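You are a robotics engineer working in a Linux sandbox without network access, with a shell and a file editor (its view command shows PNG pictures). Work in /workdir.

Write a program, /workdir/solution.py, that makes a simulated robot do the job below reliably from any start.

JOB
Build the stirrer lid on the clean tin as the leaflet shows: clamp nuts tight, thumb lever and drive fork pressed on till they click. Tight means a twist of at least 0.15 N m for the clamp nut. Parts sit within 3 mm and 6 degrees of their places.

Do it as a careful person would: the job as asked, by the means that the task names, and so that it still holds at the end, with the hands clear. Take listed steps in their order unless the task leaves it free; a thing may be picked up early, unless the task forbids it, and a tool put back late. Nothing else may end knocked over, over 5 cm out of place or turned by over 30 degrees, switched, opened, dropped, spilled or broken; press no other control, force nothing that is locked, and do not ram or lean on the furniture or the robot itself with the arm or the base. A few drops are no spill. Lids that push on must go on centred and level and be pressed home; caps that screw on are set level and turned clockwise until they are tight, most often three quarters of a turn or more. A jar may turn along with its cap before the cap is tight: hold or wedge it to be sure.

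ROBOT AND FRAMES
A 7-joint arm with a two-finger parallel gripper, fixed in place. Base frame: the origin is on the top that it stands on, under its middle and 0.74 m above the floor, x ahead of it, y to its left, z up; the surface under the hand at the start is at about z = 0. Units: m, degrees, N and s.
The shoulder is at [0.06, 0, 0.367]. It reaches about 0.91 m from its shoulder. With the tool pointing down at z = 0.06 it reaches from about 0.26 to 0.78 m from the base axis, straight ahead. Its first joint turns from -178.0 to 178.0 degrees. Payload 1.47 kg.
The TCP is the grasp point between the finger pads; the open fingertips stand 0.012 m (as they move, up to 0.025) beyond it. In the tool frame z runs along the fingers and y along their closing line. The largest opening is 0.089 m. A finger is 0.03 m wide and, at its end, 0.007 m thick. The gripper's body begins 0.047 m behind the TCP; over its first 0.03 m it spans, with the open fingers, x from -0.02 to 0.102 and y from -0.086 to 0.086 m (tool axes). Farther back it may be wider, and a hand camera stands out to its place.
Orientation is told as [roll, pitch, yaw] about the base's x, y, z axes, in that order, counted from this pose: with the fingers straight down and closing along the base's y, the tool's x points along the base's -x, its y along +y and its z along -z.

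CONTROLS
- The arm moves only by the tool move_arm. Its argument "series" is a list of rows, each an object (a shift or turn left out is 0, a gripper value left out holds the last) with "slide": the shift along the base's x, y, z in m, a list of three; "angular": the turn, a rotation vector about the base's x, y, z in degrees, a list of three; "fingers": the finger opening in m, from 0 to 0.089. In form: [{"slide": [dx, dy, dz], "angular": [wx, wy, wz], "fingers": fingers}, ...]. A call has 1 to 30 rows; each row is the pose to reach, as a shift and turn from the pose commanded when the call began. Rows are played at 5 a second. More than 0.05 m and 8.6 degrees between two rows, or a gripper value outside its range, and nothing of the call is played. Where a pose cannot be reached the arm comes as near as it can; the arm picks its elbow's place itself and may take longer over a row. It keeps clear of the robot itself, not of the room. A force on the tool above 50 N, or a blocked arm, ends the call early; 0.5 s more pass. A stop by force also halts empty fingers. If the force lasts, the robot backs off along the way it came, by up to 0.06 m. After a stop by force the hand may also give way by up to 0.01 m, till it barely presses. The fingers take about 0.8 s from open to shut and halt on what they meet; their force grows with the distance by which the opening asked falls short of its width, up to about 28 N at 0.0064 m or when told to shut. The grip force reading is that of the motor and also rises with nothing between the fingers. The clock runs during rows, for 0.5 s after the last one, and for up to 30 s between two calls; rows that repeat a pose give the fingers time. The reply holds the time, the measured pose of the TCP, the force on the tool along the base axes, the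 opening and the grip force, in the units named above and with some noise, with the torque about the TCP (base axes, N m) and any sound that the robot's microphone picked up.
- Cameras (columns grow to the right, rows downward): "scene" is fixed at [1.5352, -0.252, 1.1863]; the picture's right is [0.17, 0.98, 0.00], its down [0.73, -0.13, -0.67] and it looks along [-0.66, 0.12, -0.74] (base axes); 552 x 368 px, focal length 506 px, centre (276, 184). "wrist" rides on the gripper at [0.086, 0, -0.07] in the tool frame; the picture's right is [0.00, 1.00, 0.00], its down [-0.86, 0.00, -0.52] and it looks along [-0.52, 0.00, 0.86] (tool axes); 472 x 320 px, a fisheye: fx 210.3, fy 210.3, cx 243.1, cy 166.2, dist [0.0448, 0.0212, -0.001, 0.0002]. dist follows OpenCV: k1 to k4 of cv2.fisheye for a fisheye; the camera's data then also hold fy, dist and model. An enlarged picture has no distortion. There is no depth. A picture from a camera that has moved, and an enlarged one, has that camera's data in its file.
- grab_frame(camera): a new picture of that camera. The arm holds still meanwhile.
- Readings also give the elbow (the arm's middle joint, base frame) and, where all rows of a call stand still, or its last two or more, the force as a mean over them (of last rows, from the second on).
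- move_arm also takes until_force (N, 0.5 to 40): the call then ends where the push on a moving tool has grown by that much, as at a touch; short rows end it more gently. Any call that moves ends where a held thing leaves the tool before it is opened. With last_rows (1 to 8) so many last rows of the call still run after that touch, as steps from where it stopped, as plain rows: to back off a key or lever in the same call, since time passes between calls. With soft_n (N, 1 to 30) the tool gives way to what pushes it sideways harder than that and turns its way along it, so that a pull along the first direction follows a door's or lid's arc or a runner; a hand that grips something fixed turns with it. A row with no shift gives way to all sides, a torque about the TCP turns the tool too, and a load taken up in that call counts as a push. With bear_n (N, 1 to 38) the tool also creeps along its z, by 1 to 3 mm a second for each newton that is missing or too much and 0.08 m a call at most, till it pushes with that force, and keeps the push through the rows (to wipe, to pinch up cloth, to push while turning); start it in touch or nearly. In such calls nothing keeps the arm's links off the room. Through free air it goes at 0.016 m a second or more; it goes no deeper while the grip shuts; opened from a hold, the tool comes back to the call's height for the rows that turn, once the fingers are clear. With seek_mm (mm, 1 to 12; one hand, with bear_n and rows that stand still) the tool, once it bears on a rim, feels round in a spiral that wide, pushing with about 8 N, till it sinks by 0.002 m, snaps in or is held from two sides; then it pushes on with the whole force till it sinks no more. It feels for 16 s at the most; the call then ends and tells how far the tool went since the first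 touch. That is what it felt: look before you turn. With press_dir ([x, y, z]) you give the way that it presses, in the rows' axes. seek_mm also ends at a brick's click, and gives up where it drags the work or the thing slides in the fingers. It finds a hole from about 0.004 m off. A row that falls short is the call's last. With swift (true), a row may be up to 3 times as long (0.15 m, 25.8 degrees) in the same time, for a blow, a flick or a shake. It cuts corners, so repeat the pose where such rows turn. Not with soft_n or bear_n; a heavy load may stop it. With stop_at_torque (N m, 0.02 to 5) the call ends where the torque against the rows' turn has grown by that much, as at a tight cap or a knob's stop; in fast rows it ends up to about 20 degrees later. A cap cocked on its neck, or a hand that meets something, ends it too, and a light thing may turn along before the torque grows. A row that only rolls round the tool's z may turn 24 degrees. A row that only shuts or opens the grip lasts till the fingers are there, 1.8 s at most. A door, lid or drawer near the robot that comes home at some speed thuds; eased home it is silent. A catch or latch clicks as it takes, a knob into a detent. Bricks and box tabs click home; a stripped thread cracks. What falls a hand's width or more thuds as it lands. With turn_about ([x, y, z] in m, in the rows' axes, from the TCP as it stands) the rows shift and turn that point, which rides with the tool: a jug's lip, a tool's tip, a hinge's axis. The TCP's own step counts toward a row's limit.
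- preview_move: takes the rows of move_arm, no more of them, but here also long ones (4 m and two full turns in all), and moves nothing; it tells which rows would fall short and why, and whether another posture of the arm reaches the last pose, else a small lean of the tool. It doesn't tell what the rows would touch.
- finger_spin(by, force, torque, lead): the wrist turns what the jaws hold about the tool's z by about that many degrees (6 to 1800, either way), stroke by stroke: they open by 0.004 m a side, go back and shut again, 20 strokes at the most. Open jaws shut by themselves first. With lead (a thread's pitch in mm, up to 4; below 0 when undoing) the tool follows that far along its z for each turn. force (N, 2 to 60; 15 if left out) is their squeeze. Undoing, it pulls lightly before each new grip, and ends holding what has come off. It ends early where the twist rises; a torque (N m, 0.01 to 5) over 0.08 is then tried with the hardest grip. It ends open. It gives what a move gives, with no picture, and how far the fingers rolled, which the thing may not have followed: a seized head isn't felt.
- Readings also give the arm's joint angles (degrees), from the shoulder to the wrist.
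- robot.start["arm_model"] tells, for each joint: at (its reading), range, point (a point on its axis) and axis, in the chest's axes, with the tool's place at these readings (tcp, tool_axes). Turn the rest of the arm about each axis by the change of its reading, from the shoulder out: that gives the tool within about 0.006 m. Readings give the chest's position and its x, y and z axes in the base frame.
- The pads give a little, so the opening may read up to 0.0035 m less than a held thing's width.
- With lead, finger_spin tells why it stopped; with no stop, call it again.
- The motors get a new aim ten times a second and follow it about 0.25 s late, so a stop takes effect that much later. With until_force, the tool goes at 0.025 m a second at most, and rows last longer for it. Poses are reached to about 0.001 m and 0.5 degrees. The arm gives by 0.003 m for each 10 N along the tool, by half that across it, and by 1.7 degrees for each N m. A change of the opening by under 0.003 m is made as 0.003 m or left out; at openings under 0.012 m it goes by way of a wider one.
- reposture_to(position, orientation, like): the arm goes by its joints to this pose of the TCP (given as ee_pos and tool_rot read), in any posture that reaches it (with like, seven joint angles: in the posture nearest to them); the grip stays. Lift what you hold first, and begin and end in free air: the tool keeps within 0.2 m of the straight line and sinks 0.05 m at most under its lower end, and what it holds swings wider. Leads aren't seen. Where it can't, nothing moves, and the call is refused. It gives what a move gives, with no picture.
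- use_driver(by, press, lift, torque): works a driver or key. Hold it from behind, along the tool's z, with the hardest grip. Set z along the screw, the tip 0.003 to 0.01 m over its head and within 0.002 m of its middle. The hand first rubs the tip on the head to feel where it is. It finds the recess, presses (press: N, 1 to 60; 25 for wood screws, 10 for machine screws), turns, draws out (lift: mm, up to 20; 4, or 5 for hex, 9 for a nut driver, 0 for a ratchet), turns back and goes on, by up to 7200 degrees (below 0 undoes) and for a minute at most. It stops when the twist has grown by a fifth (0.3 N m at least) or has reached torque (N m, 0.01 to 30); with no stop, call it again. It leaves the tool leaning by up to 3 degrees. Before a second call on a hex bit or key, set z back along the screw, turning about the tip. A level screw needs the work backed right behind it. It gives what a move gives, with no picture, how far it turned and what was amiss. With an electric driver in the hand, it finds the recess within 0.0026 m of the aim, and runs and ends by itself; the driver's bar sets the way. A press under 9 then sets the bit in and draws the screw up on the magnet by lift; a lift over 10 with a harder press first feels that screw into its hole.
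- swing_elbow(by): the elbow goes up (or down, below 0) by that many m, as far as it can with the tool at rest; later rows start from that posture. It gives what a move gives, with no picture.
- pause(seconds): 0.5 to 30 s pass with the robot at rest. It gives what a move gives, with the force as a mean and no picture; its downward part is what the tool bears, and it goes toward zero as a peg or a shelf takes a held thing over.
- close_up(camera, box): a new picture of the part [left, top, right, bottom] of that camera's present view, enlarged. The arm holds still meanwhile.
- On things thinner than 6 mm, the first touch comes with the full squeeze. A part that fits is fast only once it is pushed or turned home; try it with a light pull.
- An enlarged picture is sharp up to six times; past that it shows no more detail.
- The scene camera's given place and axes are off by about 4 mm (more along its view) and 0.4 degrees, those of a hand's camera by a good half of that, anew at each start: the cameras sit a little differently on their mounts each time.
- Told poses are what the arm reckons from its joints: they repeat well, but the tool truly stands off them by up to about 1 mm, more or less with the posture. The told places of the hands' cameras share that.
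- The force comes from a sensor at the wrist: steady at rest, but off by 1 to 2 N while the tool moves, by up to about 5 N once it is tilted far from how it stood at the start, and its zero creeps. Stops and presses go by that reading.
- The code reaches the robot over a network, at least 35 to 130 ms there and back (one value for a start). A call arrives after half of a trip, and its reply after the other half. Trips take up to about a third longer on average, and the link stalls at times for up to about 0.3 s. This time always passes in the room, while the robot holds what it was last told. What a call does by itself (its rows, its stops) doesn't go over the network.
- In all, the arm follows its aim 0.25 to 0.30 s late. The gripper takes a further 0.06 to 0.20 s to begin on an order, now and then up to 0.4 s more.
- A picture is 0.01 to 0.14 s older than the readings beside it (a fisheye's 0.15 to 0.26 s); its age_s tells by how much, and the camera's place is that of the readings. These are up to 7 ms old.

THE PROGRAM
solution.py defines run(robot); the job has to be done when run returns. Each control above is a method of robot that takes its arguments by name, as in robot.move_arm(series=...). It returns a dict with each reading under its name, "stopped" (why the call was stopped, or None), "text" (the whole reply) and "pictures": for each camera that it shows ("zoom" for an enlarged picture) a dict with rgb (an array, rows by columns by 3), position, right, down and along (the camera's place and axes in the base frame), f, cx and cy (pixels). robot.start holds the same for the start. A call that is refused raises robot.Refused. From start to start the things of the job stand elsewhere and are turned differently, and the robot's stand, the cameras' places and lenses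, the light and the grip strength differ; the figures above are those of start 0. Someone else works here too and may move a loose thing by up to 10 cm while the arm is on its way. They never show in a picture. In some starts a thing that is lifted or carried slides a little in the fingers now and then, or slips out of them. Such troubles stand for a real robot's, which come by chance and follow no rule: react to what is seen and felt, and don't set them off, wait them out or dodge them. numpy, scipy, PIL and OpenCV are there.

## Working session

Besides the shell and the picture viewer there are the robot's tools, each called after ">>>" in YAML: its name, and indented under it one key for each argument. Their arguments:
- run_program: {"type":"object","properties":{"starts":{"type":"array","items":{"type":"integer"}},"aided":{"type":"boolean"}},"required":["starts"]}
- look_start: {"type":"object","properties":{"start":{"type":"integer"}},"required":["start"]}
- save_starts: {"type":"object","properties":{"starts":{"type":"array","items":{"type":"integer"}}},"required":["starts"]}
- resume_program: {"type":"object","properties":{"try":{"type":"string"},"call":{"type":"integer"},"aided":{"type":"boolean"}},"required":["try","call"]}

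Start 0 reads:
t: 0.0
ee_pos: [0.3917, 0.2467, 0.3583]
tool_rot: [0.0, 0.0, 0.0]
ft_force: [0.0, 0.0, 0.0]
ft_torque: [0.0, 0.0, 0.0]
width: 0.0889
gripper_force: 0.0
joint angles: [44.3, -12.0, -7.1, 124.4, -1.6, 67.5, -142.0]
elbow: [0.058, -0.011, 0.6641]
chest position: [0.0001, -0.0002, 0.3671]
chest axes: [[1.0, 0.0, 0.0], [0.0, 1.0, 0.0], [0.0, 0.0, 1.0]]
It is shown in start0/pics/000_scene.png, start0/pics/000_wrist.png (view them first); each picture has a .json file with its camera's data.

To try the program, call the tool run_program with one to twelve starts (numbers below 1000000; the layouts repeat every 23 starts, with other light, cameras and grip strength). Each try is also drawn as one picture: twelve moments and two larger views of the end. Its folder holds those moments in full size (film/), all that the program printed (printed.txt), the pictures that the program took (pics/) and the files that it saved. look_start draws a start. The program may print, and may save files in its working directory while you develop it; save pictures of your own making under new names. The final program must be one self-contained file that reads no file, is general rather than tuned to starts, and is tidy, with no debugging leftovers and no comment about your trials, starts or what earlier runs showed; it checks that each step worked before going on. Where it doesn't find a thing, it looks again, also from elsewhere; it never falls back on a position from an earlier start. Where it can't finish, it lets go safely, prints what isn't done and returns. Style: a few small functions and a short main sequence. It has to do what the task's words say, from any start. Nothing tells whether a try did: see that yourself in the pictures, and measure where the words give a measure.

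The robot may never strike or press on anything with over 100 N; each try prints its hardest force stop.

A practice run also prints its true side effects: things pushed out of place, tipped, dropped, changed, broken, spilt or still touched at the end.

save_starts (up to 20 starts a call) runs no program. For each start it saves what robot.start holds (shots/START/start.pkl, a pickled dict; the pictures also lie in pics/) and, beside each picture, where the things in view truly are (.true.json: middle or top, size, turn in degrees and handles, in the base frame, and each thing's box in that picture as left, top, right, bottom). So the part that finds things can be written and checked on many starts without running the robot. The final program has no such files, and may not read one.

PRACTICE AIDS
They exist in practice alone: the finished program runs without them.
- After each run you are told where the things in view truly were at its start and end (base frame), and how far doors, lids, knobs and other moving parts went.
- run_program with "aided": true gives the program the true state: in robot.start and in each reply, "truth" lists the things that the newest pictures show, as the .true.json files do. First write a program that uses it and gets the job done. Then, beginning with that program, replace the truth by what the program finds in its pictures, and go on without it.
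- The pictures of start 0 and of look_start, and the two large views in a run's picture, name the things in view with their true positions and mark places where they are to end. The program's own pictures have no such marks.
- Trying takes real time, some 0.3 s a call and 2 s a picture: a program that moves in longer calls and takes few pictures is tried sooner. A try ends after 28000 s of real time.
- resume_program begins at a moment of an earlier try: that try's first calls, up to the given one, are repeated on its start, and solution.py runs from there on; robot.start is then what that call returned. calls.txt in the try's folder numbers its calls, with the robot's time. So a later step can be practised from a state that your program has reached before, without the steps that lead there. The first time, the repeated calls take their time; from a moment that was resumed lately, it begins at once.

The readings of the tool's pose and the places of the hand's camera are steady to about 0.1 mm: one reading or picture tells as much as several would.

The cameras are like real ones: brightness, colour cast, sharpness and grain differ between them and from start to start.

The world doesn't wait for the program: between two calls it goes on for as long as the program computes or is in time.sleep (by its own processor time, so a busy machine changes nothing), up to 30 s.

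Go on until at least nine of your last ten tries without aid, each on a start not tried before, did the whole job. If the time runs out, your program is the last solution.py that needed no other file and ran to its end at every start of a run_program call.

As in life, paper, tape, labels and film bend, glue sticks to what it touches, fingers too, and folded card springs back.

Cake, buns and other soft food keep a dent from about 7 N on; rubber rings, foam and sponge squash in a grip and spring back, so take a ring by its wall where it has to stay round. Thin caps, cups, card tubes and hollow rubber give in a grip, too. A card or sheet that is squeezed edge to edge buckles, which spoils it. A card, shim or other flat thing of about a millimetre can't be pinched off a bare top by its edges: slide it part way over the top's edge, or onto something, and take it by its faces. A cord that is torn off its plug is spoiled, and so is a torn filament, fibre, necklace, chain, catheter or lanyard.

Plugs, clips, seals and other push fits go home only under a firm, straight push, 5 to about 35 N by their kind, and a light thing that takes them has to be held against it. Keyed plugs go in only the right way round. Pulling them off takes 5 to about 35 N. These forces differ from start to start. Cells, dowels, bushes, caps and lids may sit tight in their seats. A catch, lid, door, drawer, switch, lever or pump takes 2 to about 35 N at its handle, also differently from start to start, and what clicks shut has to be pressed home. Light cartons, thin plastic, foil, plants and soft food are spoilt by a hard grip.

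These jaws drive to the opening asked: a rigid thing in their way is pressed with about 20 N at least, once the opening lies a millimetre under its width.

```bash
cd /workdir; ls -laR . | head -50; cat start0/pics/*.json; nproc; free -g; python3 -V
```

```text
.:
total 16
drwxr-xr-x  4 agent agent 4096 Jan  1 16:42 .
drwxr-xr-x 22 root  root  4096 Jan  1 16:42 ..
drwxr-xr-x  2 agent agent 4096 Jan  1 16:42 pics
drwxr-xr-x  3 agent agent 4096 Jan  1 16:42 start0

./pics:
total 8
drwxr-xr-x 2 agent agent 4096 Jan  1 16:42 .
drwxr-xr-x 4 agent agent 4096 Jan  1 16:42 ..

./start0:
total 12
drwxr-xr-x 3 agent agent 4096 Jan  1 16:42 .
drwxr-xr-x 4 agent agent 4096 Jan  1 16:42 ..
drwxr-xr-x 2 agent agent 4096 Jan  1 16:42 pics

./start0/pics:
total 616
drwxr-xr-x 2 agent agent   4096 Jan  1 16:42 .
drwxr-xr-x 3 agent agent   4096 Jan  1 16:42 ..
-rw-r--r-- 1 agent agent    196 Jan  1  1970 000_scene.json
-rw-r--r-- 1 agent agent 380358 Jan  1  1970 000_scene.png
-rw-r--r-- 1 agent agent    270 Jan  1  1970 000_wrist.json
-rw-r--r-- 1 agent agent 233101 Jan  1  1970 000_wrist.png
{"position": [1.5352, -0.252, 1.1863], "right": [0.1746, 0.9846, 0.0], "down": [0.7333, -0.1301, -0.6673], "along": [-0.657, 0.1165, -0.7448], "f": 505.5, "cx": 276.0, "cy": 184.0, "age_s": 0.107}{"position": [0.3058, 0.2459, 0.4281], "right": [-0.0007, 1.0, 0.0001], "down": [0.8558, 0.0006, 0.5173], "along": [0.5173, 0.0004, -0.8558], "f": 210.3, "cx": 243.1, "cy": 166.2, "fy": 210.3, "dist": [0.0448, 0.0212, -0.001, 0.0002], "model": "fisheye", "age_s": 0.159}2
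               total        used        free      shared  buff/cache   available
Mem:               3           0           3           0           0           3
Swap:              0           0           0
Python 3.13.15
```

View /workdir/start0/pics/000_scene.png

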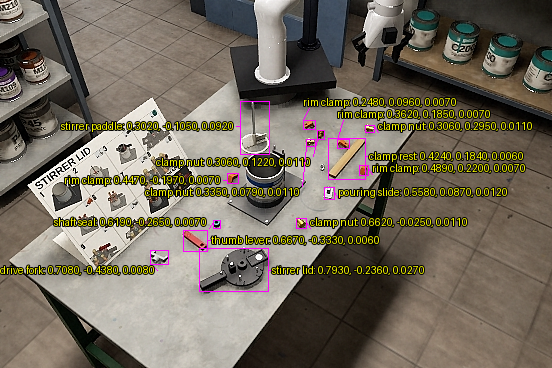

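View /workdir/start0/pics/000_wrist.png

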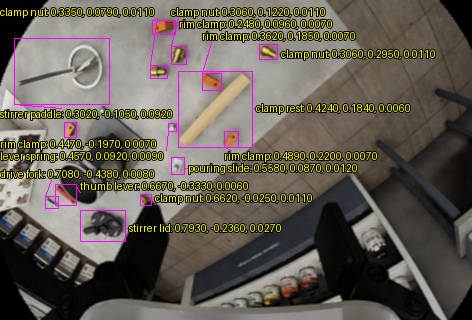

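>>> save_starts:
  starts: [0,1,2,3,4,5,6,7,8,9,10,11]

```text
shots/0: start.pkl, pics/000_scene.true.json, pics/000_wrist.true.json
shots/1: start.pkl, pics/000_scene.true.json, pics/000_wrist.true.json
shots/2: start.pkl, pics/000_scene.true.json, pics/000_wrist.true.json
shots/3: start.pkl, pics/000_scene.true.json, pics/000_wrist.true.json
shots/4: start.pkl, pics/000_scene.true.json, pics/000_wrist.true.json
shots/5: start.pkl, pics/000_scene.true.json, pics/000_wrist.true.json
shots/6: start.pkl, pics/000_scene.true.json, pics/000_wrist.true.json
shots/7: start.pkl, pics/000_scene.true.json, pics/000_wrist.true.json
shots/8: start.pkl, pics/000_scene.true.json, pics/000_wrist.true.json
shots/9: start.pkl, pics/000_scene.true.json, pics/000_wrist.true.json
shots/10: start.pkl, pics/000_scene.true.json, pics/000_wrist.true.json
shots/11: start.pkl, pics/000_scene.true.json, pics/000_wrist.true.json
```

```bash
cd /workdir; cat > solution.py <<'EOF'
import numpy as np
from PIL import Image
def run(robot):
    print({k:v for k,v in robot.start.items() if k!='pictures'})
    for i,box in enumerate([[20,90,200,270],[20,140,110,230],[90,90,180,180],[60,170,150,260],[110,130,200,220],[190,220,280,310],[220,140,310,230],[290,105,380,195],[140,200,230,290],[215,85,305,175]]):
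        r=robot.close_up(camera='scene',box=box)
        print(r['text'])
EOF
```

```text
(no output)
```

>>> run_program:
  starts: [0]
  aided: true

```text
start 0: the program ran to its end; ended at 1 s after 10 calls; force stops 0; side effects: none; picture: runs/002_start0/film.png
truly, at the start (base frame, m): stirrer paddle middle [0.302, -0.105, 0.092], turned 107.0 degrees; stirrer lid middle [0.793, -0.236, 0.027], turned -69.0 degrees; shaft seal middle [0.619, -0.265, 0.007], turned 160.0 degrees; rim clamp middle [0.489, 0.22, 0.007], turned -33.0 degrees; rim clamp middle [0.447, -0.197, 0.007], turned -43.0 degrees; rim clamp middle [0.362, 0.185, 0.007], turned -123.0 degrees; rim clamp middle [0.248, 0.096, 0.007], turned 96.0 degrees; pouring slide middle [0.558, 0.087, 0.012], turned 157.0 degrees; lever spring middle [0.457, 0.092, 0.009], turned 18.0 degrees; clamp nut middle [0.662, -0.025, 0.011], turned -159.0 degrees; clamp nut middle [0.306, 0.122, 0.011], turned -26.0 degrees; clamp nut middle [0.335, 0.079, 0.011], turned 85.0 degrees; clamp nut middle [0.306, 0.295, 0.011], turned 63.0 degrees; thumb lever middle [0.667, -0.333, 0.006], turned -140.0 degrees; drive fork middle [0.708, -0.438, 0.008], turned -127.0 degrees; clamp rest middle [0.424, 0.184, 0.006], turned 135.0 degrees
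truly, at the end (base frame, m): stirrer paddle middle [0.302, -0.105, 0.092], turned 107.0 degrees; stirrer lid middle [0.793, -0.236, 0.027], turned -69.0 degrees; shaft seal middle [0.619, -0.265, 0.007], turned 160.0 degrees; rim clamp middle [0.489, 0.22, 0.007], turned -33.0 degrees; rim clamp middle [0.447, -0.197, 0.007], turned -43.0 degrees; rim clamp middle [0.362, 0.185, 0.007], turned -123.0 degrees; rim clamp middle [0.248, 0.096, 0.007], turned 96.0 degrees; pouring slide middle [0.558, 0.087, 0.012], turned 157.0 degrees; lever spring middle [0.457, 0.092, 0.009], turned 18.0 degrees; clamp nut middle [0.662, -0.025, 0.011], turned -159.0 degrees; clamp nut middle [0.306, 0.122, 0.011], turned -26.0 degrees; clamp nut middle [0.335, 0.079, 0.011], turned 85.0 degrees; clamp nut middle [0.306, 0.295, 0.011], turned 63.0 degrees; thumb lever middle [0.667, -0.333, 0.006], turned -140.0 degrees; drive fork middle [0.708, -0.438, 0.008], turned -127.0 degrees; clamp rest middle [0.424, 0.184, 0.006], turned 135.0 degrees
: [-0.011, 0.024]}, {'name': 'pouring slide', 'centre': [0.558, 0.087, 0.012], 'size': [0.042, 0.025, 0.024], 'yaw': 157.0, 'tilt': 0, 'foot_top_z': [0.0, 0.024]}, {'name': 'lever spring', 'centre': [0.457, 0.092, 0.009], 'size': [0.014, 0.014, 0.018], 'yaw': 18.0, 'tilt': 0, 'foot_top_z': [0.0, 0.018]}, {'name': 'clamp nut', 'centre': [0.662, -0.025, 0.011], 'size': [0.022, 0.022, 0.028], 'yaw': -159.0, 'tilt': 90, 'foot_top_z': [0.0, 0.022]}, {'name': 'clamp nut', 'centre': [0.306, 0.122, 0.011], 'size': [0.022, 0.022, 0.028], 'yaw': -26.0, 'tilt': 90, 'foot_top_z': [0.0, 0.022]}, {'name': 'clamp nut', 'centre': [0.335, 0.079, 0.011], 'size': [0.022, 0.022, 0.028], 'yaw': 85.0, 'tilt': 90, 'foot_top_z': [0.0, 0.022]}, {'name': 'clamp nut',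 'centre': [0.306, 0.295, 0.011], 'size': [0.022, 0.022, 0.028], 'yaw': 63.0, 'tilt': 90, 'foot_top_z': [0.0, 0.022]}, {'name': 'thumb lever', 'centre': [0.667, -0.333, 0.006], 'size': [0.082, 0.018, 0.012], 'yaw': -140.0, 'tilt': 0, 'foot_top_z': [0.0, 0.012]}, {'name': 'drive fork', 'centre': [0.708, -0.438, 0.008], 'size': [0.048, 0.017, 0.03], 'yaw': -127.0, 'tilt': 100, 'foot_top_z': [-0.003, 0.019]}, {'name': 'clamp rest', 'centre': [0.424, 0.184, 0.006], 'size': [0.2, 0.027, 0.012], 'yaw': 135.0, 'tilt': 0, 'foot_top_z': [0.0, 0.012]}], 'arm_model': {'at': [44.32, -11.96, -7.1, 124.37, -1.6, 67.47, -142.01], 'range': [[-175.0, 175.0], [-116.0, 118.0], [-175.0, 175.0], [-3.0, 181.0], [-175.0, 175.0], [-95.0, 178.0], [-175.0, 175.0]], 'point': [[0.06, 0.0, 0.0], [0.06, 0.0, 0.0], [0.0165, -0.0424, 0.2867], [0.0575, -0.0115, 0.2975], [0.3316, 0.1999, 0.238], [0.3316, 0.1999, 0.238], [0.3916, 0.2467, 0.1411]], 'axis': [[0.0, 0.0, 1.0], [-0.6987, 0.7154, 0.0], [-0.1483, -0.1448, 0.9783], [-0.6069, 0.7944, 0.0256], [0.7282, 0.5687, -0.3825], [-0.6155, 0.7881, -0.0001], [0.0006, 0.0003, -1.0]], 'slides': [False, False, False, False, False, False, False], 'tcp': [0.3917, 0.2467, -0.0087], 'tool_axes': [[-1.0, 0.0, -0.0006], [0.0, 1.0, 0.0003], [0.0006, 0.0003, -1.0]]}}
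2.04 times; it has an f, cx and cy of its own
4.09 times; it has an f, cx and cy of its own
4.09 times; it has an f, cx and cy of its own
4.09 times; it has an f, cx and cy of its own
4.09 times; it has an f, cx and cy of its own
4.09 times; it has an f, cx and cy of its own
4.09 times; it has an f, cx and cy of its own
4.09 times; it has an f, cx and cy of its own
4.09 times; it has an f, cx and cy of its own
4.09 times; it has an f, cx and cy of its own
```

```bash
cd /workdir; ls -R runs | head -80; cat runs/002_start0/printed.txt | head -c 6000; cat shots/0/pics/000_scene.true.json
```

```text
runs:
002_start0

runs/002_start0:
calls.txt
film
film.png
pics
printed.txt
solution.py

runs/002_start0/film:
00_0s.png
01_0s.png
02_0s.png
03_0s.png
04_0s.png
05_0s.png
06_1s.png
07_1s.png
08_1s.png
09_1s.png
10_1s.png
11_1s.png

runs/002_start0/pics:
000_scene.json
000_scene.png
000_wrist.json
000_wrist.png
001_zoom.json
001_zoom.png
002_zoom.json
002_zoom.png
003_zoom.json
003_zoom.png
004_zoom.json
004_zoom.png
005_zoom.json
005_zoom.png
006_zoom.json
006_zoom.png
007_zoom.json
007_zoom.png
008_zoom.json
008_zoom.png
009_zoom.json
009_zoom.png
010_zoom.json
010_zoom.png
{'stopped': None, 'text': 't: 0.0\nee_pos: [0.3917, 0.2467, 0.3583]\ntool_rot: [0.0, 0.0, 0.0]\nft_force: [0.0, 0.0, 0.0]\nft_torque: [0.0, 0.0, 0.0]\nwidth: 0.0889\ngripper_force: 0.0\njoint angles: [44.3, -12.0, -7.1, 124.4, -1.6, 67.5, -142.0]\nelbow: [0.058, -0.011, 0.6641]\nchest position: [0.0001, -0.0002, 0.3671]\nchest axes: [[1.0, 0.0, 0.0], [0.0, 1.0, 0.0], [0.0, 0.0, 1.0]]', 't': 0.0, 'ee_pos': [0.3917, 0.2467, 0.3583], 'tool_rot': [0.0, 0.0, 0.0], 'ft_force': [0.0, 0.0, 0.0], 'ft_torque': [0.0, 0.0, 0.0], 'width': 0.0889, 'gripper_force': 0.0, 'joint angles': [44.3, -12.0, -7.1, 124.4, -1.6, 67.5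, -142.0], 'elbow': [0.058, -0.011, 0.6641], 'chest position': [0.0001, -0.0002, 0.3671], 'chest axes': [[1.0, 0.0, 0.0], [0.0, 1.0, 0.0], [0.0, 0.0, 1.0]], 'truth': [{'name': 'stirrer paddle', 'centre': [0.302, -0.105, 0.092], 'size': [0.098, 0.098, 0.183], 'yaw': 107.0, 'tilt': 0, 'foot_top_z': [0.0, 0.183]}, {'name': 'stirrer lid', 'centre': [0.793, -0.236, 0.027], 'size': [0.197, 0.116, 0.053], 'yaw': -69.0, 'tilt': 0, 'foot_top_z': [0.0, 0.053]}, {'name': 'shaft seal', 'centre': [0.619, -0.265, 0.007], 'size': [0.02, 0.019, 0.014], 'yaw': 160.0, 'tilt': 0, 'foot_top_z': [0.0, 0.014]}, {'name': 'rim clamp', 'centre': [0.489, 0.22, 0.007], 'size': [0.031, 0.016, 0.024], 'yaw': -33.0, 'tilt': 26, 'foot_top_z': [-0.011, 0.024]}, {'name': 'rim clamp', 'centre': [0.447, -0.197, 0.007], 'size': [0.031, 0.016, 0.024], 'yaw': -43.0, 'tilt': 26, 'foot_top_z': [-0.011, 0.024]}, {'name': 'rim clamp', 'centre': [0.362, 0.185, 0.007], 'size': [0.031, 0.016, 0.024], 'yaw': -123.0, 'tilt': 26, 'foot_top_z': [-0.011, 0.024]}, {'name': 'rim clamp', 'centre': [0.248, 0.096, 0.007], 'size': [0.031, 0.016, 0.024], 'yaw': 96.0, 'tilt': 26, 'foot_top_z': [-0.011, 0.024]}, {'name': 'pouring slide', 'centre': [0.558, 0.087, 0.012], 'size': [0.042, 0.025, 0.024], 'yaw': 157.0, 'tilt': 0, 'foot_top_z': [0.0, 0.024]}, {'name': 'lever spring', 'centre': [0.457, 0.092, 0.009], 'size': [0.014, 0.014, 0.018], 'yaw': 18.0, 'tilt': 0, 'foot_top_z': [0.0, 0.018]}, {'name': 'clamp nut', 'centre': [0.662, -0.025, 0.011], 'size': [0.022, 0.022, 0.028], 'yaw': -159.0, 'tilt': 90, 'foot_top_z': [0.0, 0.022]}, {'name': 'clamp nut', 'centre': [0.306, 0.122, 0.011], 'size': [0.022, 0.022, 0.028], 'yaw': -26.0, 'tilt': 90, 'foot_top_z': [0.0, 0.022]}, {'name': 'clamp nut', 'centre': [0.335, 0.079, 0.011], 'size':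 [0.022, 0.022, 0.028], 'yaw': 85.0, 'tilt': 90, 'foot_top_z': [0.0, 0.022]}, {'name': 'clamp nut', 'centre': [0.306, 0.295, 0.011], 'size': [0.022, 0.022, 0.028], 'yaw': 63.0, 'tilt': 90, 'foot_top_z': [0.0, 0.022]}, {'name': 'thumb lever', 'centre': [0.667, -0.333, 0.006], 'size': [0.082, 0.018, 0.012], 'yaw': -140.0, 'tilt': 0, 'foot_top_z': [0.0, 0.012]}, {'name': 'drive fork', 'centre': [0.708, -0.438, 0.008], 'size': [0.048, 0.017, 0.03], 'yaw': -127.0, 'tilt': 100, 'foot_top_z': [-0.003, 0.019]}, {'name': 'clamp rest', 'centre': [0.424, 0.184, 0.006], 'size': [0.2, 0.027, 0.012], 'yaw': 135.0, 'tilt': 0, 'foot_top_z': [0.0, 0.012]}], 'arm_model': {'at': [44.32, -11.96, -7.1, 124.37, -1.6, 67.47, -142.01], 'range': [[-175.0, 175.0], [-116.0, 118.0], [-175.0, 175.0], [-3.0, 181.0], [-175.0, 175.0], [-95.0, 178.0], [-175.0, 175.0]], 'point': [[0.06, 0.0, 0.0], [0.06, 0.0, 0.0], [0.0165, -0.0424, 0.2867], [0.0575, -0.0115, 0.2975], [0.3316, 0.1999, 0.238], [0.3316, 0.1999, 0.238], [0.3916, 0.2467, 0.1411]], 'axis': [[0.0, 0.0, 1.0], [-0.6987, 0.7154, 0.0], [-0.1483, -0.1448, 0.9783], [-0.6069, 0.7944, 0.0256], [0.7282, 0.5687, -0.3825], [-0.6155, 0.7881, -0.0001], [0.0006, 0.0003, -1.0]], 'slides': [False, False, False, False, False, False, False], 'tcp': [0.3917, 0.2467, -0.0087], 'tool_axes': [[-1.0, 0.0, -0.0006], [0.0, 1.0, 0.0003], [0.0006, 0.0003, -1.0]]}}
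2.04 times; it has an f, cx and cy of its own
4.09 times; it has an f, cx and cy of its own
4.09 times; it has an f, cx and cy of its own
4.09 times; it has an f, cx and cy of its own
4.09 times; it has an f, cx and cy of its own
4.09 times; it has an f, cx and cy of its own
4.09 times; it has an f, cx and cy of its own
4.09 times; it has an f, cx and cy of its own
4.09 times; it has an f, cx and cy of its own
4.09 times; it has an f, cx and cy of its own
{"time_s": 0.0, "things": [{"name": "stirrer paddle", "centre": [0.302, -0.105, 0.092], "size": [0.098, 0.098, 0.183], "yaw": 107.0, "tilt": 0, "foot_top_z": [0.0, 0.183], "box": [240, 101, 269, 154]}, {"name": "stirrer lid", "centre": [0.793, -0.236, 0.027], "size": [0.197, 0.116, 0.053], "yaw": -69.0, "tilt": 0, "foot_top_z": [0.0, 0.053], "box": [199, 248, 268, 291]}, {"name": "shaft seal", "centre": [0.619, -0.265, 0.007], "size": [0.02, 0.019, 0.014], "yaw": 160.0, "tilt": 0, "foot_top_z": [0.0, 0.014], "box": [213, 220, 220, 228]}, {"name": "rim clamp", "centre": [0.489, 0.22, 0.007], "size": [0.031, 0.016, 0.024], "yaw": -33.0, "tilt": 26, "foot_top_z": [-0.011, 0.024], "box": [359, 165, 368, 175]}, {"name": "rim clamp", "centre": [0.447, -0.197, 0.007], "size": [0.031, 0.016, 0.024], "yaw": -43.0, "tilt": 26, "foot_top_z": [-0.011, 0.024], "box": [227, 173, 238, 183]}, {"name": "rim clamp", "centre": [0.362, 0.185, 0.007], "size": [0.031, 0.016, 0.024], "yaw": -123.0, "tilt": 26, "foot_top_z": [-0.011, 0.024], "box": [337, 139, 349, 148]}, {"name": "rim clamp", "centre": [0.248, 0.096, 0.007], "size": [0.031, 0.016, 0.024], "yaw": 96.0, "tilt": 26, "foot_top_z": [-0.011, 0.024], "box": [303, 120, 315, 129]}, {"name": "pouring slide", "centre": [0.558, 0.087, 0.012], "size": [0.042, 0.025, 0.024], "yaw": 157.0, "tilt":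 0, "foot_top_z": [0.0, 0.024], "box": [324, 187, 334, 199]}, {"name": "lever spring", "centre": [0.457, 0.092, 0.009], "size": [0.014, 0.014, 0.018], "yaw": 18.0, "tilt": 0, "foot_top_z": [0.0, 0.018]}, {"name": "clamp nut", "centre": [0.662, -0.025, 0.011], "size": [0.022, 0.022, 0.028], "yaw": -159.0, "tilt": 90, "foot_top_z": [0.0, 0.022], "box": [296, 218, 306, 228]}, {"name": "clamp nut", "centre": [0.306, 0.122, 0.011], "size": [0.022, 0.022, 0.028], "yaw": -26.0, "tilt": 90, "foot_top_z": [0.0, 0.022], "box": [317, 130, 324, 139]}, {"name": "clamp nut", "centre": [0.335, 0.079, 0.011], "size": [0.022, 0.022, 0.028], "yaw": 85.0, "tilt": 90, "foot_top_z": [0.0, 0.022], "box": [306, 139, 315, 146]}, {"name": "clamp nut", "centre": [0.306, 0.295, 0.011], "size": [0.022, 0.022, 0.028], "yaw": 63.0, "tilt": 90, "foot_top_z": [0.0, 0.022], "box": [365, 125, 374, 132]}, {"name": "thumb lever", "centre": [0.667, -0.333, 0.006], "size": [0.082, 0.018, 0.012], "yaw": -140.0, "tilt": 0, "foot_top_z": [0.0, 0.012], "box": [183, 230, 207, 251]}, {"name": "drive fork", "centre": [0.708, -0.438, 0.008], "size": [0.048, 0.017, 0.03], "yaw": -127.0, "tilt": 100, "foot_top_z": [-0.003, 0.019], "box": [150, 250, 168, 264]}, {"name": "clamp rest", "centre": [0.424, 0.184, 0.006], "size": [0.2, 0.027, 0.012], "yaw": 135.0, "tilt": 0, "foot_top_z": [0.0, 0.012], "box": [328, 138, 365, 179]}]}
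```

View /workdir/runs/002_start0/film.png

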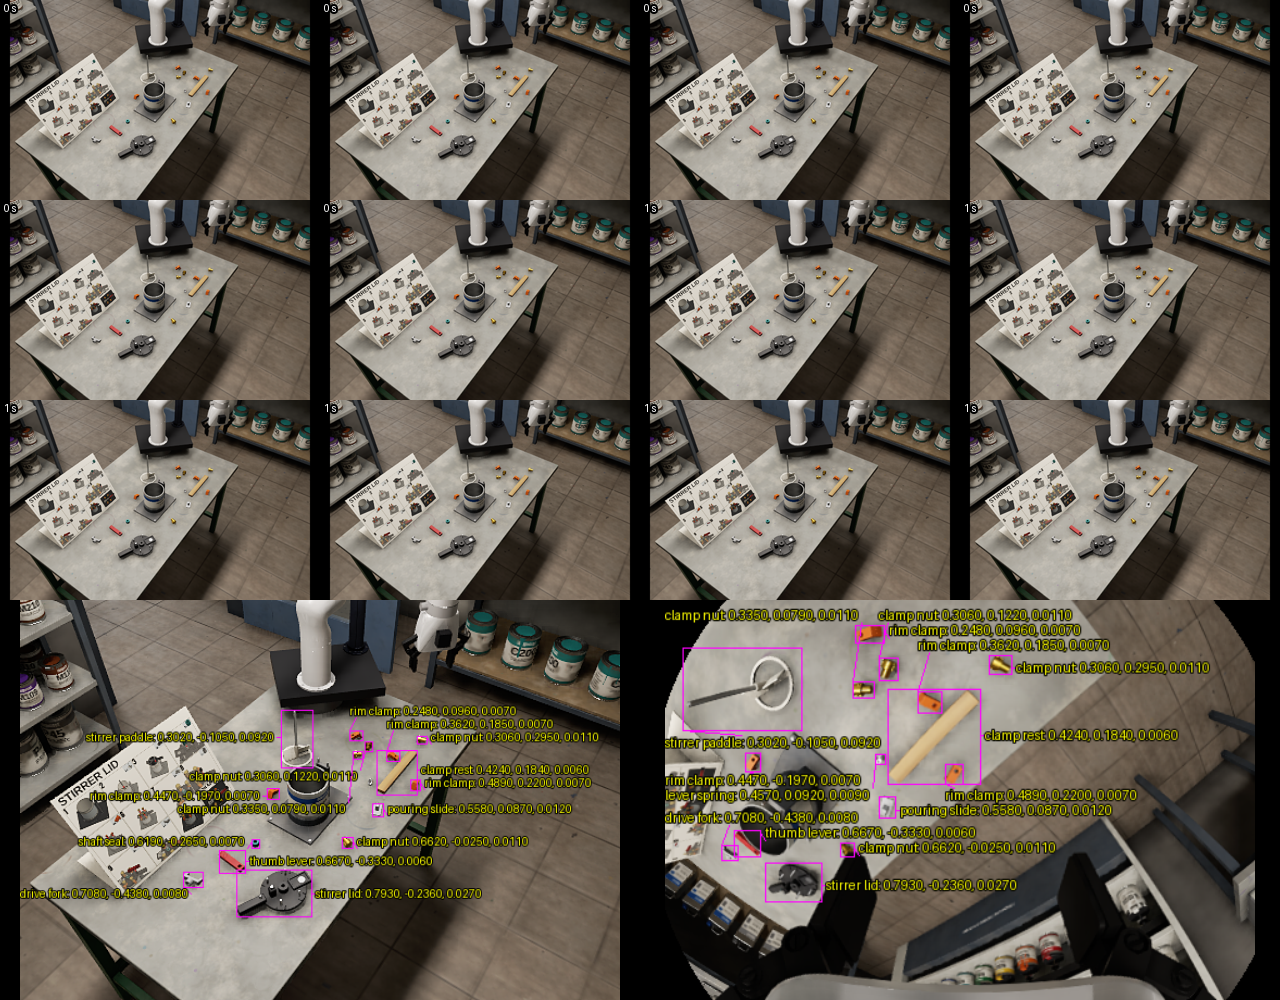

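```bash
cd /workdir; mkdir -p tmp; cat > mont.py <<'EOF'
import sys
from PIL import Image, ImageDraw
def mont(files,out,cols=2,scale=1.0,label=True):
    ims=[Image.open(f).convert('RGB') if isinstance(f,str) else Image.fromarray(f) for f in files]
    ims=[i.resize((int(i.width*scale),int(i.height*scale)),Image.LANCZOS) for i in ims]
    w=max(i.width for i in ims);h=max(i.height for i in ims)
    rows=(len(ims)+cols-1)//cols
    M=Image.new('RGB',(w*cols,h*rows))
    for k,i in enumerate(ims):
        if label and isinstance(files[k],str): ImageDraw.Draw(i).text((2,2),files[k].split('/')[-1][:-4],fill=(255,255,0))
        M.paste(i,((k%cols)*w,(k//cols)*h))
    M.save(out)
if __name__=='__main__':
    mont(sys.argv[4:],sys.argv[1],int(sys.argv[2]),float(sys.argv[3]))
EOF
python3 mont.py tmp/a.png 2 2 runs/002_start0/pics/00[2-5]_zoom.png; python3 mont.py tmp/b.png 3 1.5 runs/002_start0/pics/00[16-9]_zoom.png runs/002_start0/pics/010_zoom.png; cat runs/002_start0/pics/002_zoom.json; pip list 2>/dev/null
```

```text
{"position": [1.5352, -0.252, 1.1863], "right": [0.1746, 0.9846, 0.0], "down": [0.7333, -0.1301, -0.6673], "along": [-0.657, 0.1165, -0.7448], "f": 2067.1, "cx": 1128.5, "cy": 179.9, "age_s": 0.061}
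```

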